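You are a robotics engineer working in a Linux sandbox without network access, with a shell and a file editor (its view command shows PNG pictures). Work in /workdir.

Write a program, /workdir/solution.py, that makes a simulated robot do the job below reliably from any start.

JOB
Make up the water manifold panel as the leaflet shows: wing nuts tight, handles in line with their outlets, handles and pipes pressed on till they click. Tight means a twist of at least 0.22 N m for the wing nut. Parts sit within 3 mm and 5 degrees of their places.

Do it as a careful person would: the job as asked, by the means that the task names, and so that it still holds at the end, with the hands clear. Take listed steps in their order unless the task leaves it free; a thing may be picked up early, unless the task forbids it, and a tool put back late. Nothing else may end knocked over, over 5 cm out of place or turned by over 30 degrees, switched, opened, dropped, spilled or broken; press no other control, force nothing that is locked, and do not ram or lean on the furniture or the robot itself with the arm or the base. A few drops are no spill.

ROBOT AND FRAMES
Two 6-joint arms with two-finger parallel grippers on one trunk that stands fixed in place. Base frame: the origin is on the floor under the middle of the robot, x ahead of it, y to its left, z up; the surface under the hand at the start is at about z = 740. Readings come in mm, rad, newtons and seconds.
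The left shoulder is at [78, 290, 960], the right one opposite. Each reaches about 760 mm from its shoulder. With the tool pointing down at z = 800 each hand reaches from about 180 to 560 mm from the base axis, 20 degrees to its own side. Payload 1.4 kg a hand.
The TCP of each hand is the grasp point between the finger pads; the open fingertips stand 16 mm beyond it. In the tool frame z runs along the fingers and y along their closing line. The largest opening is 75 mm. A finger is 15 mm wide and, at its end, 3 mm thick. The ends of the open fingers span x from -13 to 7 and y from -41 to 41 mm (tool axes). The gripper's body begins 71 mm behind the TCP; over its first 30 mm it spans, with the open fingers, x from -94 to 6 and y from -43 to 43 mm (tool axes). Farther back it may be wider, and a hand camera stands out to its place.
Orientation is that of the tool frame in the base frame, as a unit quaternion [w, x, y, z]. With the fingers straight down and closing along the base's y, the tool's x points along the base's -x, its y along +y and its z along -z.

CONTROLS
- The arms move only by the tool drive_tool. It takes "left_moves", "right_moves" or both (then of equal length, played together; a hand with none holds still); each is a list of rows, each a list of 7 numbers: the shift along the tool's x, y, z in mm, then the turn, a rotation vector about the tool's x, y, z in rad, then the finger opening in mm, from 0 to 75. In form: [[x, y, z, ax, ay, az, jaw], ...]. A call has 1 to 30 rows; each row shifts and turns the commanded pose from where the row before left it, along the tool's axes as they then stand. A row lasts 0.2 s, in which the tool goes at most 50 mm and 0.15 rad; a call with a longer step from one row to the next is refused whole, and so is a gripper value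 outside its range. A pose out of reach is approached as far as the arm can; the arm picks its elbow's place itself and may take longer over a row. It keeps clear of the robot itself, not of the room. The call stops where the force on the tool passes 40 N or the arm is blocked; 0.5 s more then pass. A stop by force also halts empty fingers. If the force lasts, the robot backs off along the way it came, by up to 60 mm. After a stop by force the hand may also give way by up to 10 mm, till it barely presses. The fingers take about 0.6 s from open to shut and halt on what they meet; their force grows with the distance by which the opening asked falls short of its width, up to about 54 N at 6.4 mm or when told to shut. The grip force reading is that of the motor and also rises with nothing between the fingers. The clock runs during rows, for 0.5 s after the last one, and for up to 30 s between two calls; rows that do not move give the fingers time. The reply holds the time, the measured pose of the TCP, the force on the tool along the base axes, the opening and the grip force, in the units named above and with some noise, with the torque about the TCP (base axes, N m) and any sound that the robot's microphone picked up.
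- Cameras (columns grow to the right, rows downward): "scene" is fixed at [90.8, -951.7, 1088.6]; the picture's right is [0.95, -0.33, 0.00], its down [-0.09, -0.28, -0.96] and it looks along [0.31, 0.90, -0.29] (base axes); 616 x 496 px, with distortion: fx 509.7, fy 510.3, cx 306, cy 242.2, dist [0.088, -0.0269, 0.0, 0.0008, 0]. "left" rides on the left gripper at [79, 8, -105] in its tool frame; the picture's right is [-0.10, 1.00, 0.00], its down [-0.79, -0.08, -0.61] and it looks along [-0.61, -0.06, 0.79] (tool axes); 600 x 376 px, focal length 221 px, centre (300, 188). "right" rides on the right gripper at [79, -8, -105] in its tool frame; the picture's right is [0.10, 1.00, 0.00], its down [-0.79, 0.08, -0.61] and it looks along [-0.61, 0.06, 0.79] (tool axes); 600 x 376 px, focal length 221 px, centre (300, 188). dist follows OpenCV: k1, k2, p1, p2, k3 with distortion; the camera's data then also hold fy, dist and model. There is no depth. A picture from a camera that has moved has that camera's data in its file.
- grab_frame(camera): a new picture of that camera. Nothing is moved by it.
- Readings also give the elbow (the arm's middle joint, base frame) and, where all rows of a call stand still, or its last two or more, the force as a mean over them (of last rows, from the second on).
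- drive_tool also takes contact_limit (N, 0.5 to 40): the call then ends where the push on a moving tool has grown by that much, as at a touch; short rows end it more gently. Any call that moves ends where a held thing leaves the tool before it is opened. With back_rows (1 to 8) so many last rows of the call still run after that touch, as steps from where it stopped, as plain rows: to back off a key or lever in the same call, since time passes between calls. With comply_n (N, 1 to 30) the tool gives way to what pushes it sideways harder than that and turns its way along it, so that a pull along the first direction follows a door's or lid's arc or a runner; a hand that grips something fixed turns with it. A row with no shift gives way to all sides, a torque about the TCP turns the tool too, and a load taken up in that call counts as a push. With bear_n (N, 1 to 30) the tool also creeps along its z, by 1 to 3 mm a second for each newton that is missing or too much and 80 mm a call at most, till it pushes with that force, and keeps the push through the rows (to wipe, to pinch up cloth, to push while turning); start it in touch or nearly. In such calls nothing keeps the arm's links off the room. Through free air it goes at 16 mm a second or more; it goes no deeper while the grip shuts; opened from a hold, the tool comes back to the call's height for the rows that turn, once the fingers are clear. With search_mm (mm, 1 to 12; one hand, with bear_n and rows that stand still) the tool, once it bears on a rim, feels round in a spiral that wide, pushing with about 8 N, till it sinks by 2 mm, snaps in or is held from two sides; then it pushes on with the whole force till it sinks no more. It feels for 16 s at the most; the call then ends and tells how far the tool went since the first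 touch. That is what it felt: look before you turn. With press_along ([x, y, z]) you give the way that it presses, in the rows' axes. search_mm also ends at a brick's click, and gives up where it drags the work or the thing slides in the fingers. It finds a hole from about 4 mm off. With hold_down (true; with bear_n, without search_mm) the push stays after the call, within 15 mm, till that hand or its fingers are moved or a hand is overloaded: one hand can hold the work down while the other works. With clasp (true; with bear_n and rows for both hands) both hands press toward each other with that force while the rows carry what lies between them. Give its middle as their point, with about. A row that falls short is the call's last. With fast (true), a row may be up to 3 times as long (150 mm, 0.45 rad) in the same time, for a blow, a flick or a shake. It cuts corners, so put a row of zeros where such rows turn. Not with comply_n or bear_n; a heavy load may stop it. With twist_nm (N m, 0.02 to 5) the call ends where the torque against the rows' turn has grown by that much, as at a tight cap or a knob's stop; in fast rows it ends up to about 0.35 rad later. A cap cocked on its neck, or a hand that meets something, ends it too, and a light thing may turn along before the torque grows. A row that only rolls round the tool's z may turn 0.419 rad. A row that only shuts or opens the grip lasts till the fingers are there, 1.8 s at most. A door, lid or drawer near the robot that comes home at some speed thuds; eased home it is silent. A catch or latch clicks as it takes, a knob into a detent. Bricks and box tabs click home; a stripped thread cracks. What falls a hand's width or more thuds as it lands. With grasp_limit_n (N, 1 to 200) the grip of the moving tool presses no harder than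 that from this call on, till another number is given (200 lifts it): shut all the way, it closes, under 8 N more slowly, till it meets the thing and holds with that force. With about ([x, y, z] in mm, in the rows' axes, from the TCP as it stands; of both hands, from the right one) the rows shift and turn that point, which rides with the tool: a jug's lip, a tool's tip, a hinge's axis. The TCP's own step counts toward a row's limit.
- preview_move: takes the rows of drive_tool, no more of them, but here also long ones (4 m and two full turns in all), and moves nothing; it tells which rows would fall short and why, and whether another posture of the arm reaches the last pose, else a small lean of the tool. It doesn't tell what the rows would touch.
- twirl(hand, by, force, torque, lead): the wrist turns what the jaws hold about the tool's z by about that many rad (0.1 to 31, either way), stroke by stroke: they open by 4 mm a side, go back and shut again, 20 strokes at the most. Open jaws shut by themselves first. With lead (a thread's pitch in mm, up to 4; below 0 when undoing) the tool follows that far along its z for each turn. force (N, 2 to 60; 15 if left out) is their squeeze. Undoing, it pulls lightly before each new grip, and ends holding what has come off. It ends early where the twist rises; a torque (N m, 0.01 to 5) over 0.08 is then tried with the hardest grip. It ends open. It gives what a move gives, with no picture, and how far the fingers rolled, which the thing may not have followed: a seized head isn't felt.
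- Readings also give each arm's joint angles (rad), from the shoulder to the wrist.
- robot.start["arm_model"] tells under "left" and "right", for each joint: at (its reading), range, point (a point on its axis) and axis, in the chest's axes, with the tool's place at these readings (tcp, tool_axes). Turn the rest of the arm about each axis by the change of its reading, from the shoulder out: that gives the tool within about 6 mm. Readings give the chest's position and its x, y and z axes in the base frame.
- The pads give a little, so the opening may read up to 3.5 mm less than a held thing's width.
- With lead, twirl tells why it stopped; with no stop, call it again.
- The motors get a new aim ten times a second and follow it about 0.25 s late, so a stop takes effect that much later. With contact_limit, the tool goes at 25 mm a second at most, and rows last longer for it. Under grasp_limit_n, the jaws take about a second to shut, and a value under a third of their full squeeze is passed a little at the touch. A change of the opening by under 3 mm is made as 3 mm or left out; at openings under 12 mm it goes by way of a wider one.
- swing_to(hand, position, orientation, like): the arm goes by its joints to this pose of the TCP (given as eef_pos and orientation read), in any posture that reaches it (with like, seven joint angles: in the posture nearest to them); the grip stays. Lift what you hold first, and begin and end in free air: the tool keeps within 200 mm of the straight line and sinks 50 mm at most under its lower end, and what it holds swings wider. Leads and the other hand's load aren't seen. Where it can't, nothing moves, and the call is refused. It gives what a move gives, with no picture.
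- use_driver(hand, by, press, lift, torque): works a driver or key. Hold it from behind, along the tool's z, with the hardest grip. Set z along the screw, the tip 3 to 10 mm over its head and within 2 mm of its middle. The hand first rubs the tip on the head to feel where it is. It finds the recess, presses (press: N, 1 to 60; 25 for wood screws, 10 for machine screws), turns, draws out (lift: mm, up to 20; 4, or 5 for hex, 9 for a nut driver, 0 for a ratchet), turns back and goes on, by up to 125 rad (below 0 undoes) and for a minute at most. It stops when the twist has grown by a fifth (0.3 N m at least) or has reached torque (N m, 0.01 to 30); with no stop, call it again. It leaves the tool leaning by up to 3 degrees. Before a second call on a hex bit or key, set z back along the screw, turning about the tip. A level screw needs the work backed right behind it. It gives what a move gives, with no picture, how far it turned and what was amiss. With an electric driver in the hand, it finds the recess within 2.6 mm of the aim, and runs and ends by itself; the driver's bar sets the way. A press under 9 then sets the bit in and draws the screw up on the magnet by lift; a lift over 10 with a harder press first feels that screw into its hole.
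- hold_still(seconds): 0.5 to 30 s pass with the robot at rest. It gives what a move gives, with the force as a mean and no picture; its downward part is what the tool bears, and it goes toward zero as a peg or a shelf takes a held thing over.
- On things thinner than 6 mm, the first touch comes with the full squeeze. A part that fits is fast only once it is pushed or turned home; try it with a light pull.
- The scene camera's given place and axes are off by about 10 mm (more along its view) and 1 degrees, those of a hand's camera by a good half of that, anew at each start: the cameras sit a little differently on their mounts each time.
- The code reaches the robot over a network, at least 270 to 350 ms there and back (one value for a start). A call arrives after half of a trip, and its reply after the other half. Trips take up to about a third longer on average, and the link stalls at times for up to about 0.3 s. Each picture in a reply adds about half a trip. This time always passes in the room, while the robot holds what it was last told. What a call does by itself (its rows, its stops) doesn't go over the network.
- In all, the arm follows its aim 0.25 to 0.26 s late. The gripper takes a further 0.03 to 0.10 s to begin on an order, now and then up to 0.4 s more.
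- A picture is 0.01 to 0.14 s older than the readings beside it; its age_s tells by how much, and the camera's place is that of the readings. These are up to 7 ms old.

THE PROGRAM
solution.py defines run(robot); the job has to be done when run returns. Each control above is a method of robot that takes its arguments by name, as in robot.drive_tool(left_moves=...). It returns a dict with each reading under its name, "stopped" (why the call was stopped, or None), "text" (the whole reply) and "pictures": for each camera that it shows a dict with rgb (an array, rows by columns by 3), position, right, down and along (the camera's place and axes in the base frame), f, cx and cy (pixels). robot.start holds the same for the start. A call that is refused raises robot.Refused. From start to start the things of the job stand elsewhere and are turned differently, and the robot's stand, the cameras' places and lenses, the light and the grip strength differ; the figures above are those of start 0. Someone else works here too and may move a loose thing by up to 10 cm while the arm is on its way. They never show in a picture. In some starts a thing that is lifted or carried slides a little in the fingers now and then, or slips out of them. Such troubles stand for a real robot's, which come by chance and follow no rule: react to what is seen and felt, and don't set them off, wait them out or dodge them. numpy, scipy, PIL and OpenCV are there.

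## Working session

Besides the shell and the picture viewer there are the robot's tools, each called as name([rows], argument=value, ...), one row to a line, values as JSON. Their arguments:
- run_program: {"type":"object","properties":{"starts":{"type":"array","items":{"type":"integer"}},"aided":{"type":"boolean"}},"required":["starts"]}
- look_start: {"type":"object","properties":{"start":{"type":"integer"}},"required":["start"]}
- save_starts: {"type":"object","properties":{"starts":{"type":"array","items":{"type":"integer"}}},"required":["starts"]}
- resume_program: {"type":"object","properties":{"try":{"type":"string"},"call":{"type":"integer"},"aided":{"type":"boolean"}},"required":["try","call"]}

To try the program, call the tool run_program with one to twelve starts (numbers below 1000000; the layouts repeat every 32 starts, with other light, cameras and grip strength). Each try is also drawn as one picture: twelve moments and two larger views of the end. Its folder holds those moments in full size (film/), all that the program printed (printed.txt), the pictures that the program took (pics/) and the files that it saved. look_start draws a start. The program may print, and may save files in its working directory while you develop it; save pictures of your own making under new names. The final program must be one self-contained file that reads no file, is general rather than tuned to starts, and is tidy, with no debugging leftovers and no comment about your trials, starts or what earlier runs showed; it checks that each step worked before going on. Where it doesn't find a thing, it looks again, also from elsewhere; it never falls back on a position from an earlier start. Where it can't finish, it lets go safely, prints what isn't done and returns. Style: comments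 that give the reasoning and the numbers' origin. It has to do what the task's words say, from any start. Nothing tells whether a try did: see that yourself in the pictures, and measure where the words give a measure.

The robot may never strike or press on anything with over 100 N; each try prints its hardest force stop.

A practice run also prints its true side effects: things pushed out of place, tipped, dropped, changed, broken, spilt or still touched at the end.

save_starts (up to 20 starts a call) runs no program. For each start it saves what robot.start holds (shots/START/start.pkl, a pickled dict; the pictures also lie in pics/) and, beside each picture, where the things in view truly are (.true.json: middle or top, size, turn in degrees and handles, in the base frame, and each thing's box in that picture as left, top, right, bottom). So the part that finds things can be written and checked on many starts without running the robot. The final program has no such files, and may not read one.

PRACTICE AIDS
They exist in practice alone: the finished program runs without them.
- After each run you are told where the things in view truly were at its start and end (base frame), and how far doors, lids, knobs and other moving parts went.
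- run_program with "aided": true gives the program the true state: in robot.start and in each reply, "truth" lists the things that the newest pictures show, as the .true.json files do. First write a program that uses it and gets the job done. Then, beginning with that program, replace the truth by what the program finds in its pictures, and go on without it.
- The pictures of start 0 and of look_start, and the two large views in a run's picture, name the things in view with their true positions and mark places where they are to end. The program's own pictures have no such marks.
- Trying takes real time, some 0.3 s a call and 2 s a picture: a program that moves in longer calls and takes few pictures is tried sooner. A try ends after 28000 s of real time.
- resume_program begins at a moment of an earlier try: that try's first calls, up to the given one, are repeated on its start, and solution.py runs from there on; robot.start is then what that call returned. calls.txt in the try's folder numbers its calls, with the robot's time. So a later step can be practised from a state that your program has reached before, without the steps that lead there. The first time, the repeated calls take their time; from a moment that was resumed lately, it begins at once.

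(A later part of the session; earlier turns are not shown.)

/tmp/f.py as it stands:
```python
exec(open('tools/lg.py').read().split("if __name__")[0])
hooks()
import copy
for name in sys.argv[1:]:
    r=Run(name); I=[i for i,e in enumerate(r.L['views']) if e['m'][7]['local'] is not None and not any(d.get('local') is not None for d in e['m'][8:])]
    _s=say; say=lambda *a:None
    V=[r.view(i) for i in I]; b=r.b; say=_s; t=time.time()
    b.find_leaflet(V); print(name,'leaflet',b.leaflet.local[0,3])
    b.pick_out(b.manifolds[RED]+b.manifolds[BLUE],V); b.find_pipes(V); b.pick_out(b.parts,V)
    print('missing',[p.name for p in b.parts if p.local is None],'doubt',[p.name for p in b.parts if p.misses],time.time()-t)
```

```bash
cd /workdir; for f in head kin solid shapes world find; do diff -u bak/ctx19a/$f.py src/$f.py; done | head -300; ls bak/ctx19a
```

```text
--- bak/ctx19a/solid.py	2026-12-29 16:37:14.502167876 +0000
+++ src/solid.py	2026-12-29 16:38:22.022238362 +0000
@@ -88,7 +88,8 @@
         depth, stuff, normal = np.full(len(rays), np.inf), np.zeros(len(rays), int), np.zeros_like(rays)
         to = self.middle - eye
         near = np.nonzero(to @ to - (rays @ to) ** 2 < self.radius ** 2)[0]
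-        slab = (self.bounds - eye).astype('f4').transpose(1, 2, 0)[..., None] / (rays[near].T[:, None] + 1e-9).astype('f4')
+        corners = (self.bounds - eye).astype('f4').transpose(1, 2, 0)[..., None]
+        slab = corners / (rays[near].T[:, None] + 1e-9).astype('f4')
         k, r = np.nonzero(np.minimum(*slab).max(0) <= np.maximum(*slab).min(0))
         r = near[r]
         slope = np.einsum('nij,nj->ni', self.normals[k], rays[r]) + 1e-12
--- bak/ctx19a/shapes.py	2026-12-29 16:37:14.502342366 +0000
+++ src/shapes.py	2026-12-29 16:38:22.022644788 +0000
@@ -46,9 +46,10 @@
 
 
 def handle_shape(colour):
-    """The blades lie along x, 40 by 10 by 12 with all edges bevelled by 1.5; the origin is the mouth of the hub's hole."""
+    """The blades lie along x, 40 by 10 by 12 with all edges bevelled by 1.5; the origin is the mouth of the hole."""
     def ring(z, inset):
-        half = [(x * k, y) for k in (1, -1) for x, y in [(20 - inset, 3.5 - 0.4 * inset), (18.5 - 0.4 * inset, 5 - inset)][::k]]
+        quarter = [(20 - inset, 3.5 - 0.4 * inset), (18.5 - 0.4 * inset, 5 - inset)]
+        half = [(x * k, y) for k in (1, -1) for x, y in quarter[::k]]
         return [(x * k, y * k, z) for k in (1, -1) for x, y in half]
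 
     rings = ring(4, 1.5), ring(5.5, 0), ring(14.5, 0), ring(16, 1.5)
@@ -68,7 +69,8 @@
 
 
 def pipe_shape(colour):
-    return Shape([rod(colour, 2, (0, 0), 8, 0, PIPE_LENGTH), rod(HOLE, 2, (0, 0), 6, PIPE_LENGTH - 1, PIPE_LENGTH + 0.05)])
+    return Shape([rod(colour, 2, (0, 0), 8, 0, PIPE_LENGTH),
+                  rod(HOLE, 2, (0, 0), 6, PIPE_LENGTH - 1, PIPE_LENGTH + 0.05)])
 
 
 def tray_shape():
@@ -96,8 +98,9 @@
 
 
 # A finger's sections: z, then its x from and to and its y from and to, y counted from the pad.
-FINGER = np.array([[15.3, -3.6, 5.5, 0.4, 1.5], [13, -6.6, 6, 0.2, 1.8], [10, -9.7, 6.3, 0.1, 2.3], [0, -18, 5.8, 0.2, 4.1],
-                   [-12, -28.6, 5.6, 0.6, 6.7], [-26, -40.7, 5.5, 1.5, 12.3], [-40, -55.5, 5.2, 1.7, 18.5]])
+FINGER = np.array([[15.3, -3.6, 5.5, 0.4, 1.5], [13, -6.6, 6, 0.2, 1.8], [10, -9.7, 6.3, 0.1, 2.3],
+                   [0, -18, 5.8, 0.2, 4.1], [-12, -28.6, 5.6, 0.6, 6.7], [-26, -40.7, 5.5, 1.5, 12.3],
+                   [-40, -55.5, 5.2, 1.7, 18.5]])
 ROOT = np.array([[-39, -56, 7, 0.7, 20], [-64, -96, 7, 1.5, 35]])   # likewise, a little generous
 
 
--- bak/ctx19a/world.py	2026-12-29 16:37:14.502405541 +0000
+++ src/world.py	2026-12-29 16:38:22.038897118 +0000
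@@ -93,7 +93,7 @@
         self.error = self.USUAL.copy()
         world.P[self.slot, self.slot] = np.diag(self.SIGMA ** 2)
         self.q = self.q_seen = self.chain.at.copy()
-        self.load, self._T, self.balance = 0.0, None, np.ones(3, "f4")
+        self.load, self._T, self.balance = 0.0, None, np.ones(3, 'f4')
         self.opening = np.inf
         self.fingers, self.palm = Thing(world, 'fingers', None, 0), Thing(world, 'palm', None, 0, rough=True)
         for part in self.fingers, self.palm:
@@ -117,9 +117,11 @@
     def _torques(self, q):
         """What gravity puts on each joint, in N m."""
         p, axes, T = self._joints(q)
-        centres = np.array([(p[1] + p[2]) / 2, (p[2] + p[3]) / 2, p[4], p[5], carry(T, np.array([[-40, 0, -95]]))[0], T[:3, 3]])
+        gripper = carry(T, np.array([[-40, 0, -95]]))[0]
+        centres = np.array([(p[1] + p[2]) / 2, (p[2] + p[3]) / 2, p[4], p[5], gripper, T[:3, 3]])
         weight = np.array([*self.MASSES, self.load])[:, None] * -9.81e-3 * UP
-        return np.array([np.cross(centres[max(j - 1, 0):] - p[j], weight[max(j - 1, 0):]).sum(0) @ axes[j] for j in range(6)])
+        return np.array([np.cross(centres[max(j - 1, 0):] - p[j], weight[max(j - 1, 0):]).sum(0) @ axes[j]
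+                         for j in range(6)])
 
     def _bend(self, q):
         return self.error[self.ZERO] + self.error[self.PLAY] + self.error[self.GIVE] * self._torques(q)
@@ -306,7 +308,8 @@
         wanted = (usual[1] - usual[0])[..., :2] * (usual[..., 2:] < 1).all(0)
         size = (wanted ** 2).sum(2) + 1e-9
         dark = gloom(smooth)
-        for seen, own, toward, stuff, dim in zip(sides, usual, (wanted, -wanted), self.stuff, (dark[:, 1:-9], dark[:, 9:-1])):
+        for seen, own, toward, stuff, dim in zip(sides, usual, (wanted, -wanted), self.stuff,
+                                                 (dark[:, 1:-9], dark[:, 9:-1])):
             off = (seen - own[..., :2]) * (1 - dim * (stuff == BLACK)[:, None, None])
             off -= toward * ((off * toward).sum(2) / size).clip(0, 0.35)[..., None]   # colour bleeds over an edge
             self.score *= (0.08 + np.exp(-0.5 * ((off / own[..., 2:]) ** 2).sum(2))).clip(0, 0.5) / 0.5
@@ -380,7 +383,7 @@
     def _guess(self, edges, groups):
         """A first estimate for the fit: the things are tried in turn, the largest first."""
         P, estimate = self.P.copy(), np.zeros(len(self.P))
-        for thing, rows, A in sorted(groups, key=lambda group: -edges.weight[group[1]].sum()):
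+        for _, rows, A in sorted(groups, key=lambda group: -edges.weight[group[1]].sum()):
             rows = np.nonzero(rows & edges.sharp)[0]
             rows = rows[::len(rows) // 150 + 1]
             mean, cov, J = A @ estimate, A @ P @ A.T, edges.J[rows]
@@ -405,7 +408,7 @@
             groups = [(things[k], edges.which == k, things[k].jacobian() - lens) for k in np.unique(edges.which)]
             estimate = total if turn else self._guess(edges, groups)
             doubt, expected = np.zeros((2, len(edges.uv)))
-            for thing, rows, A in groups:
+            for _, rows, A in groups:
                 doubt[rows] = ((edges.J[rows] @ (A @ self.P @ A.T)) * edges.J[rows]).sum(1)
                 expected[rows] = edges.J[rows] @ (A @ (estimate - total))
             doubt = 1 + 2 * np.sqrt(doubt.clip(0))
@@ -415,14 +418,14 @@
                 weight = edges.weight * score / (1 + (2 * (offset - expected) / near) ** 2) ** 2 / 0.5 ** 2
                 weight *= edges.sharp | (near < 2)
                 H, b = np.zeros_like(self.P), np.zeros(len(self.P))
-                for thing, rows, A in groups:
+                for _, rows, A in groups:
                     JW = edges.J[rows].T * weight[rows]
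                     info = JW @ edges.J[rows]
                     soft = np.linalg.inv(np.eye(6) + info @ self._shared(edges.points[rows], view))
                     H += A.T @ soft @ info @ A
                     b += A.T @ soft @ JW @ offset[rows]
                 estimate, gained = self._solve(H, b + H @ total)
-                for thing, rows, A in groups:
+                for _, rows, A in groups:
                     expected[rows] = edges.J[rows] @ (A @ (estimate - total))
                 width = max(width * 0.85, 1.2)
             self.shift(estimate - total)
@@ -430,7 +433,7 @@
             offset, score = edges.pick(expected, np.ones(len(expected)))
             good = np.minimum(score * 2, 1) * (abs(offset - expected) < 1)
             report = {thing: (np.average(good[rows], weights=edges.weight[rows]), edges.weight[rows].sum() * 2.5)
-                      for thing, rows, A in groups}
+                      for thing, rows, _ in groups}
         self.P -= (gained + gained.T) / 2
         return report
 
--- bak/ctx19a/find.py	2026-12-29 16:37:14.502284344 +0000
+++ src/find.py	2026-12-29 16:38:22.037653666 +0000
@@ -58,7 +58,7 @@
 
 
 def clues(views, things, stuff, points):
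-    """How much the pictures show at each point that the known things don't explain: that colour, or for grey stuff any edges."""
+    """How much the pictures show at each point that known things don't explain: that colour, or for greys any edges."""
     total, count = np.zeros((2,) + points.shape[:-1])
     for view in views:
         C, size = view.camera, view.size // 4
@@ -102,11 +102,14 @@
         across = np.cross(run, unit(p - eye))
         length = np.linalg.norm(across, axis=1) + 1e-9
         step = 0.5 * across / length[:, None]
-        depth, stuff, normal = (a.reshape(3, len(p), -1) for a in shape.cast(eye, unit(np.vstack([p, p - step, p + step]) - eye)))
+        rays = unit(np.vstack([p, p - step, p + step]) - eye)
+        depth, stuff, normal = (a.reshape(3, len(p), -1) for a in shape.cast(eye, rays))
         border, crease = (stuff[1] != stuff[2])[:, 0], (normal[1] * normal[2]).sum(1) < 0.5
         weight = length * np.where(border, 1, 0.3 * crease) * (depth[0, :, 0] > np.linalg.norm(p - eye, axis=1) - 0.5)
-        flat, shown = np.cross(p, self.sides[side])[weight > 0], weight[weight > 0]   # edges that lie behind one another count once
-        weight[weight > 0] /= (np.exp(-cdist(flat, flat, 'sqeuclidean').clip(0, 60) / 3) @ shown / np.sqrt(3 * np.pi)).clip(1)
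+        # Edges that lie behind one another count once.
+        flat, shown = np.cross(p, self.sides[side])[weight > 0], weight[weight > 0]
+        overlap = np.exp(-cdist(flat, flat, 'sqeuclidean').clip(0, 60) / 3)
+        weight[weight > 0] /= (overlap @ shown / np.sqrt(3 * np.pi)).clip(1)
         weight = np.cumsum(weight)
         inner = (stuff[1:] == self.own)[..., 0]
         rows = np.c_[p, run * np.where(inner[1], -1, 1)[:, None], border & inner.any(0)]
@@ -138,13 +141,15 @@
         rgb = cv2.GaussianBlur(view.floats, (0, 0), 0.5 / scale) if scale < 0.8 else view.floats
         rgb = cv2.remap(rgb, uv, None, cv2.INTER_CUBIC, borderMode=cv2.BORDER_REPLICATE).clip(0)
         tensor, edge, ridge = slopes(rgb)
-        # A pose is neither right nor wrong where something hides the point's level, or known things show edges or the own stuff.
+        # A pose is neither right nor wrong where something hides the point's level,
+        # or where known things show edges or the part's own stuff.
         C, coarse = view.camera, uv[::3, ::3]
         rays = view.rays(coarse.reshape(-1, 2)) @ C[:3, :3].T
         depth, stuff, normal, _ = cast(things + view.fingers, C[:3, 3], rays)
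         hidden = (np.minimum(depth, 1e4) * rays[:, 2] + C[2, 3] > point[2] + 4) & (depth < self.distance + 10)
         cell = ((grid + 1) // 3).clip(0, len(coarse) - 1) @ [1, len(coarse)]
-        hidden, faces = (a.astype('u1')[cell] for a in (hidden | np.isin(stuff, (HAND, pattern.own)), 2 * stuff + (normal[:, 2] > 0.7)))
+        hidden = (hidden | np.isin(stuff, (HAND, pattern.own))).astype('u1')[cell]
+        faces = (2 * stuff + (normal[:, 2] > 0.7)).astype('u1')[cell]
         known = cv2.dilate(hidden, None) | cv2.morphologyEx(faces, cv2.MORPH_GRADIENT, np.ones((4, 4)))
         self.open = (known == 0) & view.inside(uv)
         self.open[[0, -1]] = self.open[:, [0, -1]] = False
@@ -161,7 +166,8 @@
             inner, outer = (np.roll(suits, (k * round(2.2 * s), k * round(2.2 * c)), (0, 1)) for k in (1, -1))
             tables += [plain, plain * inner * (1 - 0.6 * outer ** 2 * (pattern.own in (RED, BLUE)))]
         tables = np.stack(tables, -1).astype('f4')
-        self.tables = [cv2.GaussianBlur(cv2.dilate(tables, np.ones((2 * int(w) + 1,) * 2)), (0, 0), 0.5 + w / 2.5) for w in self.WIDTHS]
+        self.tables = [cv2.GaussianBlur(cv2.dilate(tables, np.ones((2 * int(w) + 1,) * 2)), (0, 0), 0.5 + w / 2.5)
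+                       for w in self.WIDTHS]
 
     def match(self, T, level):
         """For each pose: the mean fit of its edges where they are in sight, and their length in mm."""
@@ -180,6 +186,8 @@
 class Search:
     """Finds a part's pose near a point: random poses, the best of them varied in ever smaller steps."""
     CHANCE = 0.2   # the fit that edges reach by luck
+    # For each round: the level of sharpness, how many poses are kept, and how many copies of each are tried.
+    ROUNDS = (0, 90, 20), (1, 50, 30), (1, 30, 40), (2, 20, 50), (2, 14, 60), (3, 10, 80), (3, 6, 80)
 
     def __init__(self, views, kind, point, reach, things):
         self.kind, self.point, self.reach, self.relief = kind, point, reach, Relief(things)
@@ -188,22 +196,26 @@
             p = carry(inv(view.camera), point[None])[0]
             if p[2] > 50 and view.inside(view.project(p), 4):
                 patches.append((np.linalg.norm(p) ** 2 / p[2], view))
-        patches = [Patch(view, kind.pattern, point, reach, things) for _, view in sorted(patches, key=lambda pair: pair[0])[:4]]
+        nearest = sorted(patches, key=lambda pair: pair[0])[:4]
+        patches = [Patch(view, kind.pattern, point, reach, things) for _, view in nearest]
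         self.patches = sorted(patches, key=lambda patch: -patch.open.mean() * patch.f / patch.distance)[:3]
 
     def rests(self, T):
         """From 0 to 1: how well each pose lies on what is there, neither hovering nor sunk in it."""
         shape = self.kind.shape
         outer, inner = (carry(T.astype('f4'), shape.middle + size * (shape.hull - shape.middle)) for size in (1, 0.6))
-        hovers, sunk = (outer[..., 2] - self.relief.top(outer, 2)).min(1), (self.relief.top(inner) - inner[..., 2]).max(1)
+        hovers = (outer[..., 2] - self.relief.top(outer, 2)).min(1)
+        sunk = (self.relief.top(inner) - inner[..., 2]).max(1)
         return 1 / (1 + (np.maximum(hovers - 2, sunk - 2).clip(0) / 4) ** 2)
 
     def merit(self, T, level):
-        return self.rests(T) * sum((fit - self.CHANCE) * length for fit, length in (patch.match(T, level) for patch in self.patches))
+        matches = (patch.match(T, level) for patch in self.patches)
+        return self.rests(T) * sum((fit - self.CHANCE) * length for fit, length in matches)
 
     def share(self, T):
         fit, length = np.array([patch.match(T[None], 2) for patch in self.patches]).reshape(-1, 2).T
-        enough = 4 * self.kind.shape.radius + (45 if self.kind.pattern.own in (RED, BLUE) else 110)   # a glimpse proves little
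+        # A glimpse proves little: so many mm of edge have to be in sight.
+        enough = 4 * self.kind.shape.radius + (45 if self.kind.pattern.own in (RED, BLUE) else 110)
         return self.rests(T[None])[0] * fit @ length / max(length.sum(), enough)
 
     def _vary(self, T, free, size):
@@ -217,11 +229,13 @@
     def refine(self, T, free):
         """The best pose that these lead to, and whether it is a free one."""
         pixel = min(patch.distance / patch.f for patch in self.patches)
-        for level, keep, brood in ((0, 90, 20), (1, 50, 30), (1, 30, 40), (2, 20, 50), (2, 14, 60), (3, 10, 80), (3, 6, 80)):
-            order = np.argsort(-self.merit(T, level) * np.where(free, 0.9, 1))   # a free pose has more ways to fit by luck
-            # Blurred, a small part fits about as well whichever way its hole faces, so the best of each way stay in the race.
+        for level, keep, brood in self.ROUNDS:
+            # A free pose has more ways to fit by luck, so it counts less.
+            order = np.argsort(-self.merit(T, level) * np.where(free, 0.9, 1))
+            # Blurred, a small part fits about as well whichever way its hole faces, so the best of each way stay in.
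             facing = (T[order, :3, 2] @ np.r_[np.eye(3), -np.eye(3)].T).argmax(1)
-            best = np.unique(np.concatenate([order[:keep]] + [order[facing == k][:keep // 4] for k in range(6 * self.kind.small)]))
+            each_way = [order[facing == k][:keep // 4] for k in range(6 * self.kind.small)]
+            best = np.unique(np.concatenate([order[:keep]] + each_way))
             T, free = T[best], free[best]
             young = self._vary(np.repeat(T, brood, 0), np.repeat(free, brood), 0.9 * Patch.WIDTHS[level] * pixel)
             young[::brood] = T
arm.py
find.py
hands.py
head.py
job.py
kin.py
plan.py
shapes.py
solid.py
space.py
work.py
world.py
```

```bash
cd /workdir; cat src/head.py; sed -n 1,30p src/kin.py; cat src/job.py
```

```text
from collections import Counter
from contextlib import suppress

import cv2
import numpy as np
from numpy.linalg import inv
from scipy.linalg import block_diag
from scipy.ndimage import gaussian_filter1d, maximum_filter1d
from scipy.spatial import ConvexHull
from scipy.spatial.distance import cdist
from scipy.spatial.transform import Rotation as Rot

DICE = np.random.default_rng(1)   # for the searches that go by random trials


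def unit(v):
    v = np.asarray(v, float)
    return v / np.linalg.norm(v, axis=-1, keepdims=True)


def rot(v):
    return Rot.from_rotvec(np.asarray(v, float)).as_matrix()


def rotvec(R):
    return Rot.from_matrix(R).as_rotvec()


def pose(R=None, p=(0, 0, 0)):
    T = np.eye(4)
    if R is not None:
        T[:3, :3] = R
    T[:3, 3] = p
    return T


def read_pose(r, hand):
    w, x, y, z = r[hand + '_orientation']
    return pose(Rot.from_quat([x, y, z, w]).as_matrix(), r[hand + '_eef_pos'])


DOWN = np.diag([-1., 1, -1])
UP = np.array([0., 0, 1])


# ---------------------------------------------------------------- the job

def seat_at(x, y, z):
    return pose(None, [x, y, z])


class Job(Hands):
    """The leaflet's steps. A part counts as fitted, and gets its seat, only once a picture shows it there."""
    SIDE = {RED: 1, BLUE: -1}   # each manifold's outlets rest on the strip of its colour
    THREAD_Z = 58               # a nut slips this low over the stud's plain tip, by the pictures
    SNUG_Z = BAR_Z + 12.8       # and meets the bar here
    NUT_CLEAR = 50              # the opening that leaves 6 mm beside the wings' tips
    # By how much a part may seem to be off its seat: across and in height in mm, tilt and turn in degrees.
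    # They leave room for my own errors within the job's 3 mm and 5 degrees; a nut is only on its way there.
    LIMITS = {'manifold': (2.3, 1.2, 1.8, 2), 'bar': (2, 1.3, 2.3, 4), 'nut': (2, 4.5, 10, 181)}
    TWIST = 0.58                # N m as read: the job's 0.22, up to 0.15 of the wrist's friction, and 0.2 to be sure

    def free(self, seats, part):
        """Those of the seats on which no other part of its kind is."""
        taken = [carry(inv(self.panel.T), other.middle[None])[0] for other in self.parts
                 if other.kind is part.kind and other is not part and other.local is not None]
        return [seat for seat in seats if all(np.linalg.norm((seat[:3, 3] - p)[:2]) > 15 for p in taken)]

    def check(self, part, seat, glance=True):
        """Demands that the part lies on its seat; unless the last glance shows that, it is seen from two more sides."""
        def right():
            off, *angles = self.miss(part, seat)
            misses = [np.linalg.norm(off[:2]), abs(off[2]), *np.abs(angles)]
            return np.less(misses, self.LIMITS[part.name.split()[1]]).all()

        part.seat = None
        if not glance or part.misses or not right():
            part.loosen(part.doubt(0.03, 0.03, 1, 1))
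            for view in self.inspect(part.middle, 30 + part.shape.radius / 2, watch=part):
                self.expect(part, view)
        if part.misses or not right():
            raise Trouble('the %s is not right on its seat' % part.name)
        part.seat = seat

    def check_again(self, part):
        self.check(part, part.seat, False)

    def unclamped(self):
        """The fitted manifolds and bars that nothing holds down yet, so that a knock may unseat them."""
        bars, nuts = ([part for part in parts if part.seat is not None] for parts in (self.bars, self.nuts))
        manifolds = [part for part in self.manifolds[RED] + self.manifolds[BLUE] if part.seat is not None and not bars]
        return manifolds + [bar for bar in bars if all(nut.seat[1, 3] * bar.seat[1, 3] < 0 for nut in nuts)]

    def set_aside(self, part):
        places = self.stops(part)
        route = self.route(part, moved(places, 0.5 * UP), 30, 3 * (places[:, 2, 2] < 0.9))
        stop = inv(self.tray.T) @ [route.target, route.settled]
        self.take(route)
        self.set_down(route.arm, *stop)

    def clear_way(self):
        """Moves small parts aside that lie on the panel, or so near it that they are hard to reach once it is built."""
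        built = [Ghost(self.manifolds[colour][0].shape, seat_at(side * SEAT_X, 0, SEAT_Z), self.panel)
                 for colour, side in self.SIDE.items()]
        built += [Ghost(self.nuts[0].shape, seat_at(0, y, self.THREAD_Z), self.panel) for y in (STUD_Y, -STUD_Y)]
        manifolds = self.manifolds[RED] + self.manifolds[BLUE]

        def pick_cost(part, but=(), more=()):
            return min(cost for arm in self.arms for cost, _ in picks(
                arm, self.relief(arm.other.parked, but, more), self.relief(arm.other.parked, [part, *but], more), part))

        for part in self.loose():
            outside = (abs(carry(inv(self.panel.T), part.middle[None])[0, :2]) - [130, 135]).max()
            if part not in manifolds and outside < 80:
                self.review(part)
                now = pick_cost(part)
                if now >= NEVER and pick_cost(part, manifolds) < NEVER:   # it is free once the manifolds have gone
                    continue
                if outside < 0 or pick_cost(part, manifolds, built) > min(now + 3, 6):
                    self.set_aside(part)

    def fit_manifold(self, part):
        self.clear_way()
        # 8 mm over its seat the round body is still 2 mm clear of the saddles' posts.
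        arm, seat = self.bring(part, [seat_at(self.SIDE[part.colour] * SEAT_X, 0, SEAT_Z)], 40)
        self.offer(arm, seat, 8)
        self.enter(arm, seat, 8, 6.8)
        self.let_go(arm, self.panel.T @ seat, self.panel, 0.01, 0.015, 1, 1)
        self.check(part, seat)

    def fit_bar(self, part):
        mouth = STUD_TOP - BAR_Z
        arm, seat = self.bring(part, self.free([seat_at(0, y, BAR_Z) for y in (STUD_Y, -STUD_Y)], part), mouth + 24)
        self.offer(arm, seat, mouth)
        for depth in 7.5, 17:   # a first, short try tips it little in the fingers if it misses the stud
            self.enter(arm, seat, mouth, depth)
        # Its hole has 1 mm of play. It keeps inward till it is below the fence's top, 7.5 mm
        # up, then outward to pass the manifolds' collars, which stand 3.9 mm above the seat.
        for height, outward in (4.5, -1.5), (-1.5, 2.5):
            place = self.panel.T @ moved(seat, outward * np.sign(seat[1, 3]) * Y)
            arm.settle(self.over(arm, place, height), 1.3)
        self.let_go(arm, self.panel.T @ seat, self.panel, 0.02, 0.04, 0.7, 1.2)
        self.check(part, seat, False)   # from its end, a bar that has tipped up looks much like a level one

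    def start_nut(self, part):
        mouth = STUD_TOP - self.THREAD_Z
        self.review(part)
        studs = self.free([seat_at(0, y, self.THREAD_Z) for y in (STUD_Y, -STUD_Y)], part)
        for stud in studs:   # if it has caught the thread after all, a pull would lift the panel
            off = self.miss(part, stud)[0]
            if np.linalg.norm(off[:2]) < 4 and off[2] < 4:
                return self.check(part, moved(stud, min(off[2], 0) * UP), False)
        seats = [stud @ pose(spin(Z, a)) for stud in studs for a in np.radians(range(0, 180, 15))]
        arm, seat = self.bring(part, seats, mouth + 24)
        self.offer(arm, seat, mouth)
        if any(bar.misses >= 2 and bar.seat[1, 3] * seat[1, 3] > 0 for bar in self.bars):
            raise Trouble('I do not see the clamp bar under the wing nut')
        self.enter(arm, seat, mouth, 4.3)
        self.let_go(arm, self.panel.T @ seat, self.panel, 0.15, 0.03, 0.5, 1.2)
        self.check(part, seat)

    def on_stud(self, nut, turn=0):
        """The nut's pose, set true on its stud and turned clockwise so far along the thread of 1 mm pitch."""
        L = inv(self.panel.T) @ nut.T
        yaw, height = np.arctan2(L[1, 0], L[0, 0]) - turn, L[2, 3] - turn / 2 / np.pi
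        return self.panel.T @ pose(spin(Z, yaw), [*nut.seat[:2, 3], height])

    def to_go(self, nut):
        return (inv(self.panel.T) @ nut.T)[2, 3] - self.SNUG_Z

    def watch_nut(self, arm, nut):
        self.expect(nut, self.look(arm, nut, (0.3, 0.02, 0.5, 1), (0, 0.6, -0.6, 1.2, -1.2, 1.6)))

    def plan_stroke(self, nut, snug):
        """The arm, the grip and the turns of the longest stroke about the stud, leaning if it is far."""
        turns, kind, plans = np.arange(25) * 0.135, nut.kind, []
        # The fingers' ends keep 1.5 mm over the bar, or they would shut on it too: near it they take the hub higher up.
        ends = carry(kind.grips, skin(kind.width)[:, None, SKIN[:, 2] > 9])[..., 2].min(-1)
        grips = moved(kind.grips, (1.2 - self.to_go(nut) - ends).clip(0, 5)[..., None] * Z)
        T = np.array([self.on_stud(nut, turn) for turn in turns])[:, None, None] @ grips
        for arm in self.arms:
            costs = pose_costs(arm, self.relief(arm.other.parked, [nut]), T, self.NUT_CLEAR, 20).reshape(len(turns), -1)
            able = np.cumprod(costs < NEVER, 0)
            count = able.sum(0)
            worth = turns[1] * count - 0.3 * (costs * able).sum(0) / count.clip(1)
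            worth -= 0.1 * np.repeat(kind.depth - 8, len(kind.same))
            # Under a strong twist the pads slip off the wings' tips, while on the hub the wings catch them.
            worth -= 0.6 * snug * np.repeat(kind.by_tips, len(kind.same)) + 0.3 * (arm is not self.nearest(nut.middle))
            if nut.stalls:   # another kind of grip tells best whether it was the nut that stopped the last one
                worth -= 2 * np.repeat(kind.width == kind.width[nut.way], len(kind.same))
            worth -= NEVER * (count < 4)
            k = worth.argmax()
            plans.append((worth[k], arm, k // len(kind.same), grips.reshape(-1, 4, 4)[k], turns[1:count[k]]))
        worth, *plan = max(plans, key=lambda plan: plan[0])
        if worth < -NEVER / 2:
            raise Trouble('no hand can turn the wing nut')
        return plan

    def stroke(self, nut, snug):
        """Turns the nut by one stroke; tells whether the twist ended it.

        The robot's stop only notices a twist that grows, so near the end I turn by 0.3 rad
        or so at a time, which adds about 0.15 N m, and read the twist myself."""
        for _ in range(3):   # the nut may have lagged behind the last stroke
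            arm, way, grip, turns = self.plan_stroke(nut, snug)
            planned = self.on_stud(nut)
            self.park(arm.other)
            arm.jaw = self.NUT_CLEAR
            arm.go(backed(planned @ grip, 20), self.relief(arm.other.column))
            self.watch_nut(arm, nut)
            if apart(self.on_stud(nut), planned)[1] < 0.2:
                break
        else:
            raise Trouble('I am not sure how the wing nut stands')
        arm.settle(self.on_stud(nut) @ grip, 2.5)
        arm.grip(0)
        if not nut.kind.suits(way, arm.opening):
            raise Trouble('the grip on the wing nut reads %.1f mm' % arm.opening)
        nut.way, start, hold = way, arm.T, inv(self.on_stud(nut)) @ arm.T
        curve, twist, stopped = [self.on_stud(nut, turn) @ hold for turn in turns], 0, None
        nut.peaks.append(0)
        while curve and twist < self.TWIST and not stopped:
            count = len(curve) if not snug else 3 if twist < 0.3 else 2
            stopped, curve = arm.follow(curve[:count], twist_nm=self.TWIST if snug else 0.45), curve[count:]
            twist = arm.reply[arm.hand + '_ft_torque'][2]
            nut.twists.append(twist)
            nut.peaks[-1] = max(nut.peaks[-1], twist)
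        stalled = twist >= self.TWIST or 'torque' in str(stopped)
        turned = (0.5 - rotvec(arm.T[:3, :3] @ start[:3, :3].T)[2]) % (2 * np.pi) - 0.5
        nut.lay(self.on_stud(nut, turned), self.panel, 0.1, 0.01, 0.3, 0.4)
        self.panel.loosen(spread(Z, 0.004, 0, 0.7, 0))
        for part in self.bars + self.manifolds[RED] + self.manifolds[BLUE]:   # till clamped, they shift in their play
            part.loosen(part.doubt(0.004, 0, 0.6, 0))
        arm.relax()
        arm.grip(self.NUT_CLEAR)
        arm.loosen(1)
        arm.line(backed(arm.T, 28), 9, 3 if stalled else 1)
        if stalled:
            self.watch_nut(arm, nut)
        return stalled

    def tighten(self, nut):
        """It is tight when it bears the full twist and lies on the bar.

        Its twist builds up over a radian or more; one that comes all at once may be the hand meeting something.
        Leaning pads may slip before the full twist: then less of a margin will do, if stroke after stroke shows it."""
        for _ in range(45):
            if nut.stalls == 3:   # each further one would add to the strain on the thread
                raise Trouble('the wing nut jams above the bar')
            snug = nut.stalls > 0 or self.to_go(nut) < 1.8   # a stroke goes 0.5 mm, and I see its height to about 1
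            nut.stalls = nut.stalls + 1 if self.stroke(nut, snug) else 0
            sure = nut.stalls > 1 or nut.stalls and max(nut.twists[-4:-1], default=0) > 0.27
            sure = sure or min(nut.peaks[-2:]) > 0.47 or min(nut.peaks[-3:]) > 0.41
            if snug and sure and self.to_go(nut) < 0.5 + max(nut.stalls, 1):
                nut.tight = True
                return
        raise Trouble('the wing nut does not get tight')

    def fit_nut(self, nut):
        if nut.seat is None or nut.misses >= 2:
            nut.seat = None
            self.start_nut(nut)
        self.tighten(nut)

    def start_on(self, part, x, z, mouth, depth):
        """Sets a part loosely on a branch of the manifold of its colour."""
        manifold, = self.manifolds[part.colour]
        x0, y0 = (inv(self.panel.T) @ manifold.T)[:2, 3]   # it has a millimetre or two of play in its saddles
        seats = [seat_at(x0 + self.SIDE[part.colour] * x, y0 + y, SEAT_Z + z) for y in BRANCHES]
        arm, seat = self.bring(part, self.free(seats, part), mouth + 24)
        self.offer(arm, seat, mouth)
        self.enter(arm, seat, mouth, depth)
        return arm, seat

    def press(self, arm, local, place, depth):
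        """Pushes straight down, by so many mm at most; tells whether it clicked."""
        with suppress(Trouble):   # a stop by force only ends the push
            self.lower(arm, local, place, -depth, 7, 45, 0)
        self.panel.loosen(spread(Z, 0.004, 0, 0.7, 0))
        return 'snap' in arm.sounds

    def press_home(self, arm, seat):
        """Presses the held part on till it clicks. Then it is fast: a pull would take the panel along."""
        part = arm.held
        part.presses += 1
        if self.press(arm, part.local, self.panel.T @ seat, 8):
            part.seat = seat
        self.let_go(arm, self.panel.T @ seat, self.panel, 0.08, 0.015, 0.5, 1.2)
        # The pads slide at about 25 N, and a click may take more. A bare push may turn a handle,
        # so that is first gripped anew.
        if part.seat is None and (part.presses > 1 or not part.kind.small):
            self.press_on_top(part, seat)
        if part.seat is None:
            raise Trouble('the %s has not clicked' % part.name)

    def press_on_top(self, part, seat):
        """Pushes a part that stands loose on its seat on the middle of its top, with the shut fingers' lowest point."""
        R = tool(*DICE.uniform([-np.pi, 0, -np.pi], [np.pi, 1.3, np.pi], (5000, 3)).T)
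        tips = np.outer(1 - 4.5 * (6 * R[:, 2, 0]).clip(-1, 1), X) + FINGER[0, 0] * Z   # their end is 9 mm wide
        T = poses(R, carry(part.T, part.shape.corners.max(0)[None] * Z) - np.einsum('nij,nj->ni', R, tips))
        costs = np.array([pose_costs(arm, self.relief(arm.other.parked), moved(T, 6 * UP), 0, 25) +
                          pose_costs(arm, self.relief(arm.other.parked, [part]), moved(T, -4 * UP), 0, 25)
                          for arm in self.arms])
        costs += 6 * R[:, 2, 0].clip(0) * part.kind.small   # on the fingers' sloping edge a handle rolls away
        if costs.min() >= NEVER:
            return
        arm, T = self.arms[costs.min(1).argmin()], T[costs.min(0).argmin()]
        local, arm.sounds = inv(T) @ part.T, ''
        self.park(arm.other)
        arm.go(moved(T, 25 * UP), self.relief(arm.other.column))
        arm.grip(0)
        part.lay(self.panel.T @ moved(seat, self.miss(part, seat)[0]), self.panel, 0.05, 0.01, 0.5, 0.8)
        view = self.expect(part, self.look(arm, part))
        if part.kind.small and (abs(self.miss(part, seat)[2]) > 2.5 or (view.share(part) or 0) < self.SURE):
            raise Trouble('the %s has turned out of line' % part.name)
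        arm.line_up(moved(part.T @ inv(local), 5 * UP))
        if self.press(arm, local, part.T, 13):   # the tips sink some way into a pipe's mouth
            part.seat = seat
        arm.relax()
        arm.loosen(1)
        arm.line(moved(arm.T, 30 * UP), 9, 3)
        self.expect(part, self.look(arm, part))

    def fit_handle(self, part):
        """Once clicked it can't be turned, so it is pressed only when it is seen in line."""
        stem = STEM_X, STEM_FOOT, STEM_TOP - STEM_FOOT, 3.5
        arm, seat = self.start_on(part, *stem)
        if lean_of(arm.T) > 0.8 and 'snap' not in arm.sounds:   # the stem keeps it upright for a steeper grip
            self.let_go(arm, self.panel.T @ moved(seat, 2 * UP), self.panel, 0.15, 0.03, 0.7, 1.5)
            arm, seat = self.start_on(part, *stem)
        for _ in range(5):
            shift, _, turn = self.miss(part, seat)
            if abs(turn) < 1.4 or 'snap' in arm.sounds:
                return self.press_home(arm, seat)
            arm.settle(self.over(arm, self.panel.T @ seat, shift[2]), 1.6)
            arm.loosen(1)
            self.expect(part, self.look(arm))
        raise Trouble('the %s does not come into line' % part.name)

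    def fit_pipe(self, part):
        """It is pressed only once it is 7 mm deep: for the first 4 it may still hang on the socket's chamfer."""
        self.press_home(*self.start_on(part, SOCKET_X, SOCKET_TOP - SOCKET_DEPTH, SOCKET_DEPTH, 7))

    def to_do(self):
        """The first of the leaflet's steps that is not done, and the parts that it still lacks."""
        if not self.surveyed:
            return lambda _: self.survey(), [self.tray]
        missed = [part for part in self.unclamped() if part.misses >= 2]
        if missed:
            return self.check_again, missed
        far, near = (RED, BLUE) if self.panel.T[0, 0] > 0 else (BLUE, RED)   # in this order, so as not to reach over
        steps = ((self.fit_manifold, self.manifolds[far] + self.manifolds[near]),
                 (self.fit_bar, self.bars),
                 (self.fit_nut, self.nuts),
                 (self.fit_handle, self.handles[far] + self.handles[near]),
                 (self.fit_pipe, self.pipes[far] + self.pipes[near]))
        for step, parts in steps:
            parts = [part for part in parts if part.seat is None or part in self.nuts and not part.tight]
            if parts:
                return step, parts
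        return None, []

    def attempt(self, step, *args):
        """Tells whether the step worked; it begins by clearing up if the one before did not."""
        try:
            if self.troubled:
                self.recover()
            step(*args)
            self.troubled = False
        except (Trouble, self.robot.Refused) as trouble:
            print('Trouble:', trouble)
            self.troubled = True
        return not self.troubled

    def build(self):
        """Works till all is done, or till the parts of a step have given trouble 15 times each."""
        troubles = Counter()
        while True:
            step, parts = self.to_do()
            part = min(parts, key=lambda part: troubles[part], default=None)   # taking another first may free it
            if part is None or troubles[part] >= 15:
                break
            if not self.attempt(step, part):
                troubles[part] += 3 if part.local is None else 1   # to search the whole bench in vain counts more
        for _ in range(4):
            if all(self.attempt(self.park, arm) for arm in self.arms):
                break


def run(robot):
    job = Job(robot)
    job.build()
    undone = Counter(part.name + ' not fitted' for part in job.parts if part.seat is None)
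    undone += Counter('wing nut not tight' for nut in job.nuts if not nut.tight)
    lacks = ', '.join('%d x %s' % (count, what) for what, count in undone.items())
    print('Not done: ' + lacks if undone else 'The panel is made up.')
```

```bash
cd /workdir; cat src/hands.py
```

```text
# ---------------------------------------------------------------- handling

class Hands(Lookout):
    """Takes parts up, turns them by setting them down, and offers them to their seats."""

    def stops(self, part):
        """The poses in which a part can be set down: in each way that it can lie, turned in steps of 30 degrees,
        on a free spot handy for each arm and one that both reach. For want of room, where it lay at first."""
        relief = self.relief(but=[part])
        level = (abs(relief.height - self.tray.T[2, 3]) < 3).astype('u1')
        p = carry(self.tray.T, np.mgrid[-150:151:10, -380:381:10, 0:1].reshape(3, -1).T)
        free = cv2.distanceTransform(level, cv2.DIST_L2, 3).ravel()[relief.cells(p)] - part.shape.radius
        if free.max() < 3:
            return (self.tray.T @ (inv(self.tray.T) @ part.T if part.home is None else part.home))[None]
        far = np.array([np.linalg.norm((p - arm.chain.point[0])[:, :2], axis=1) for arm in self.arms])
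        spots = []
        for awkward in (*abs(far - 360), far.max(0) - 400):   # 360 mm out, the hand can lean every way
            spot = p[(awkward / 100 + 20 / free.clip(0.01)).argmin()]
            if all(np.linalg.norm(spot - other) > 40 for other in spots):
                spots.append(spot)
        turns = spin(UP, np.radians(range(0, 360, 30)))
        return np.array([pose(turn, spot) @ rest for spot in spots for rest in part.kind.rests for turn in turns])

    def route(self, part, goals, rise, extra=0):
        """Plans the part's way to one of these poses, from which the hand must be able to rise so far."""
        def goal_costs(arm, relief, T, opening):
            costs = pose_costs(arm, relief, T, opening, rise) + np.reshape(extra, (-1, 1, 1))
            # The part may sit a few degrees off in the fingers, and the camera aims it best from above.
            ok = costs < NEVER
            sight = unit(T[ok, :3, :3] @ arm.lens[:3, 3])
            costs[ok] += 35 * (0.18 - arm.room(T[ok])).clip(0) + 4 * (0.6 - sight[:, 2]).clip(0)
            return costs

        reliefs = {arm: self.relief(arm.other.parked, [part]) for arm in self.arms}
        options = {arm: picks(arm, self.relief(arm.other.parked), reliefs[arm], part) for arm in self.arms}
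        route = Route(part, options, reliefs, goals, goal_costs, self.stops(part))
        if route.cost >= NEVER:   # the first time it gets a closer look, and the others go first
            part.misses, part.baulks = 2, part.baulks + 1
            if part.baulks > 1:
                self.shove(part)
            raise Trouble('I find no way to grip the %s and put it in place' % part.name)
        return route

    def shove(self, part):
        """Pushes a part that can't be gripped where it lies toward more room, if there is a way to."""
        brink = [Ghost(brink_shape(), np.eye(4), self.tray)]
        plans = [(*shoves(arm, *(self.relief(arm.other.parked, but, brink) for but in ([], [part]))), arm)
                 for arm in self.arms]
        cost, T, shift, arm = min(plans, key=lambda plan: plan[0])
        if cost < NEVER / 2:
            start, arm.jaw = inv(self.tray.T) @ T, 0.0
            self.park(arm.other)
            arm.go(backed(T, 35), self.relief(arm.other.column))
            for back, shake in (17, 3), (0, 2):
                self.look(arm)
                arm.settle(backed(self.tray.T @ start, back), shake)
            way = [moved(self.tray.T @ start, shift * share) for share in np.linspace(0, 1, 13)[1:]]
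            arm.follow(way, contact_limit=18)
            arm.relax()
            arm.line(backed(moved(arm.T, -3 * unit(shift)), 35), 9, 3)
            part.lay(moved(part.T, 0.7 * shift), self.tray, 0.2, 0.02, 5, 0.5)
            part.misses = 2

    def roomy(self, T, part, width):
        """The opening that keeps the fingers best clear of a part and its neighbours, with nothing else between."""
        relief, openings = self.relief(), np.minimum(width + np.arange(6, 25, 2), 75)
        slack = np.min([relief.slack(np.array([backed(T, way)] * len(openings)), openings)
                        for way in (0, 7, 14, 25)], 0)
        swept = np.minimum.accumulate(self.relief(but=[part]).slack(np.array([T] * len(openings)), openings))
        return openings[(np.minimum(slack, swept).clip(None, 2) - abs(openings - width - 16) / 100).argmax()]

    def expect(self, thing, view):
        share = view.share(thing)
        if share is not None and share < self.LOST:
            thing.misses = 2
            raise Trouble('the %s is not where I thought' % thing.name)
        return view

    def take(self, route):
        part, arm, planned = route.part, route.arm, route.part.T
        width = part.kind.width[route.way]
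        self.park(arm.other)
        arm.jaw = self.roomy(part.T @ route.pick, part, width)
        arm.go(backed(part.T @ route.pick, 35), self.relief(arm.other.column))
        part.loosen(part.doubt(0.02, 0.01, 0.7, 0.3))
        for back, approach, shake in (17, arm.settle, 3), (0, arm.line_up, 2):
            view = self.expect(part, self.look(arm, part))
            if part.kind.small:
                self.reconsider(part, view)
            if np.dot(apart(part.T, planned), (1, part.shape.radius)) > 8:
                raise Trouble('the %s lies otherwise than I planned for' % part.name)
            approach(backed(part.T @ route.pick, back), shake)
        # The jaws centre the part and square a long one to their pads; a small one they square in part only.
        off, askew = inv(arm.T) @ part.T @ route.grip, 0.5 * part.kind.small
        step = np.r_[rotvec(off[:3, :3]), off[:3, 3]] * [askew, 1, askew, 1, 0, 1]
        arm.grip(0)
        part.way, part.width = route.way, width
        part.home = inv(self.tray.T) @ part.T if part.home is None else part.home
        if not part.kind.suits(route.way, arm.opening):
            self.misgripped(arm, part)
            raise Trouble('the grip on the %s reads %.1f mm' % (part.name, arm.opening))
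        A, part.baulks = adjoint(route.hold), 0
        doubt = np.r_[[0.015 if part.kind.small else 0.025] * 3, 0.7, 0.4, 0.7] + abs(step) * [1, 0, 1, 0, 0, 0]
        part.put(arm.T @ nudge(step) @ inv(route.hold), A @ np.diag(doubt ** 2) @ A.T, arm)
        part.loosen(part.doubt(0.06, 0, 0, 0))   # the finger that comes first may turn it where it lies
        arm.hold(part)
        arm.line(moved(arm.T, 34 * UP), 8, 2)   # the pipes stand 20 mm deep in their blocks
        self.expect(part, self.look(arm))

    def misgripped(self, arm, part):
        """A part that has turned in the fingers near the bench's edge is kept, to be let go over the mat."""
        part.misses, part.baulks = 2, part.baulks + 1
        part.kind.distrust(part.way)
        alone = self.relief(but=[part]).slack(moved(arm.T, 3 * UP)[None], arm.opening)[0] > 1   # nothing else is held
        if part.exposed and alone and arm.opening > 1:
            part.put(part.T, part.doubt(0.3, 0.3, 3, 3), arm)
            part.width = arm.opening + 2
            arm.hold(part)

    def over(self, arm, place, height):
        """The tool's pose that has the held part so high over a place."""
        T = moved(place @ inv(arm.held.local), height * UP)
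        if arm.room(T) < -0.03:
            raise Trouble('the %s has turned in the fingers too far to be put in place' % arm.held.name)
        return T

    def let_go(self, arm, place, carrier, *doubt):
        """Opens, backs off and looks how the part has come to lie; it should be about at that place."""
        part = arm.held
        arm.relax()
        part.lay(place, carrier, *doubt)
        arm.hold(None)
        arm.grip(self.roomy(arm.T, part, part.width))
        arm.loosen(1)
        arm.line(backed(arm.T, 35), 9, 3)
        self.expect(part, self.look(arm, part))

    def set_down(self, arm, target, settled):
        """Puts the held part down; both poses are in the tray's axes."""
        arm.go(self.over(arm, self.tray.T @ target, 22), self.relief(arm.other.column))
        self.expect(arm.held, self.look(arm))
        arm.settle(self.over(arm, self.tray.T @ target, 0), 1.7)
        self.let_go(arm, self.tray.T @ settled, self.tray, 0.1, 0.02, 2.5, 0.5)

    def bring(self, part, seats, rise):
        """Gets the part into a hand that can put it on one of these seats; returns that arm and seat."""
        for part.stops in range(7):
            self.review(part)
            route = self.route(part, self.panel.T @ np.array(seats), rise)
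            stop = inv(self.tray.T) @ [route.target, route.settled]
            self.take(route)
            if route.goal is not None:
                return route.arm, seats[route.goal]
            self.set_down(route.arm, *stop)
        raise Trouble('the %s does not stay as I set it down' % part.name)

    def miss(self, part, seat):
        """How far a part is from its seat: its shift in the panel's axes, its tilt and its turn in degrees."""
        off = inv(self.panel.T @ seat) @ part.T
        turn = np.degrees([np.arccos(min(off[2, 2], 1)), np.arctan2(off[1, 0], off[0, 0])])
        return seat[:3, :3] @ off[:3, 3], *turn

    def offer(self, arm, seat, mouth):
        """Holds the part in line with its seat, 5 mm over the height at which they would first touch."""
        arm.go(self.over(arm, self.panel.T @ seat, mouth + 24), self.relief(arm.other.column))
        self.expect(self.panel, self.expect(arm.held, self.look(arm)))
        arm.settle(self.over(arm, self.panel.T @ seat, mouth + 11))
        self.expect(arm.held, self.look(arm))
        for _ in range(3):
            arm.line_up(self.over(arm, self.panel.T @ seat, mouth + 5))
            self.expect(arm.held, self.look(arm))
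            shift, tilt, turn = self.miss(arm.held, seat)
            if np.linalg.norm(shift[:2]) < 1.5 and max(tilt, abs(turn)) < 2:
                break
        if self.relief().slack(self.over(arm, self.panel.T @ seat, 3)[None], arm.opening)[0] < -0.2:
            raise Trouble('the %s has turned in the fingers, which leaves them no room' % arm.held.name)

    def lower(self, arm, local, place, goal, step, most, shake):
        """Lowers a frame that rides with the tool till it is so high over a place, or clicks; tells if it got there.

        Each time that it stalls, it is pushed by a step harder, up to the most, in N."""
        def height():
            return (arm.T @ local - place)[2, 3]

        push, advance = 0, 7
        limit = 39 if arm.held is None else 35   # at 40 N the robot backs off, and would take a held part along
        while height() > goal and 'snap' not in arm.sounds:
            wanted = max(height() - advance, goal - 2)
            arm.bear(push)
            arm.settle(moved(place @ inv(local), wanted * UP), shake)
            if height() - wanted > 0.4 * advance:
                spare = min(most - push, limit - arm.force)
                if spare < 2:
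                    break
                push += min(step, spare)
            advance = 1.5 if push else 4
        return height() <= goal

    def enter(self, arm, seat, mouth, depth):
        """Lowers the part with a light tremor till a picture shows it sunk so deep past the mouth.

        Where it stays on the rim it is lifted, looked at, and tried a little to another side."""
        part, arm.sounds = arm.held, ''
        for peck in range(12):
            place = moved(self.panel.T @ seat, spin(UP, 2.4 * peck) @ X * 0.65 * np.sqrt(max(peck - 1, 0)))
            if peck:
                arm.line_up(self.over(arm, place, mouth + 4))
            sunk = self.lower(arm, part.local, place, mouth - depth, 3, 6, 1.6)
            lowest = arm.T
            arm.relax()
            if 'snap' in arm.sounds:
                return
            if sunk:   # or the hand has sunk alone, as the part gave way in the fingers
                arm.loosen(1)
                self.expect(part, self.look(arm))
                shift, tilt, _ = self.miss(part, seat)
                # Beside its seat, it would be at least 8 mm off.
                if np.linalg.norm(shift[:2]) < 5 and mouth - shift[2] > depth - 1.5 and tilt < 12:
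                    return
            arm.settle(self.over(arm, self.panel.T @ seat, mouth + 6), 1.6)
            arm.loosen(1)
            self.expect(part, self.look(arm))
            # A picture tells least well how far off a small thing is; the height of the rim on which it stood does.
            sight, excess = unit(part.middle - arm.camera[:3, 3]), (lowest @ part.local - place)[2, 3] - mouth
            if not sunk and part.shape.radius < 60 and sight[2] < -0.4:
                part.local = inv(arm.T) @ moved(part.T, 0.75 * (excess.clip(-1.2, 1.2) - excess) * sight / sight[2])
        raise Trouble('the %s does not go onto its seat' % part.name)

    def recover(self):
        """Gets the hands clear and empty after a step has gone wrong."""
        for arm in self.arms:
            part = arm.held
            if part is not None and arm.opening < 0.6 * part.width - 2:
                arm.hold(None)
                part.kind.distrust(part.way)
                fall = (self.relief().top(part.middle) + 8 - part.middle[2]) * UP
                part.lay(moved(part.T, fall), self.tray, 0.1, 0.1, 2, 2)
                part.misses = 2
            arm.relax()
            arm.loosen(2)
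            if arm.clearance(arm.T[None], self.relief())[0] < arm.CLEAR:
                if arm.held is None and arm.jaw == 0:
                    arm.grip(arm.opening + 12)
                arm.line(backed(arm.T, 35) if arm.held is None else moved(arm.T, 35 * UP), 8, 3)
        if self.surveyed and self.panel.misses >= 2:
            self.find_panel_again()
        for arm in self.arms:
            if arm.held is not None:
                self.put_away(arm)

    def put_away(self, arm):
        """Sets the held part down on a free spot or where it lay, feeling for the touch, as it may be held askew."""
        part, relief = arm.held, self.relief(arm.other.column)
        places = (np.array([*self.stops(part), self.tray.T @ part.home])[:, None] @ part.kind.same).reshape(-1, 4, 4)
        T = eased(places, inv(part.local), part.kind) @ inv(part.local)
        last_resort = np.arange(len(T)) >= len(T) - len(part.kind.same)
        best = (pose_costs(arm, relief, T, part.width + 10, 32) + 9 * last_resort).argmin()
        arm.go(moved(T[best], 32 * UP), relief)
        arm.settle(moved(T[best], 20 * UP))
        arm.line(moved(T[best], -2 * UP), 3, contact_limit=7)
        with suppress(Trouble):
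            self.let_go(arm, places[best], self.tray, 0.1, 0.05, 2.5, 1)
        part.misses = 2
```

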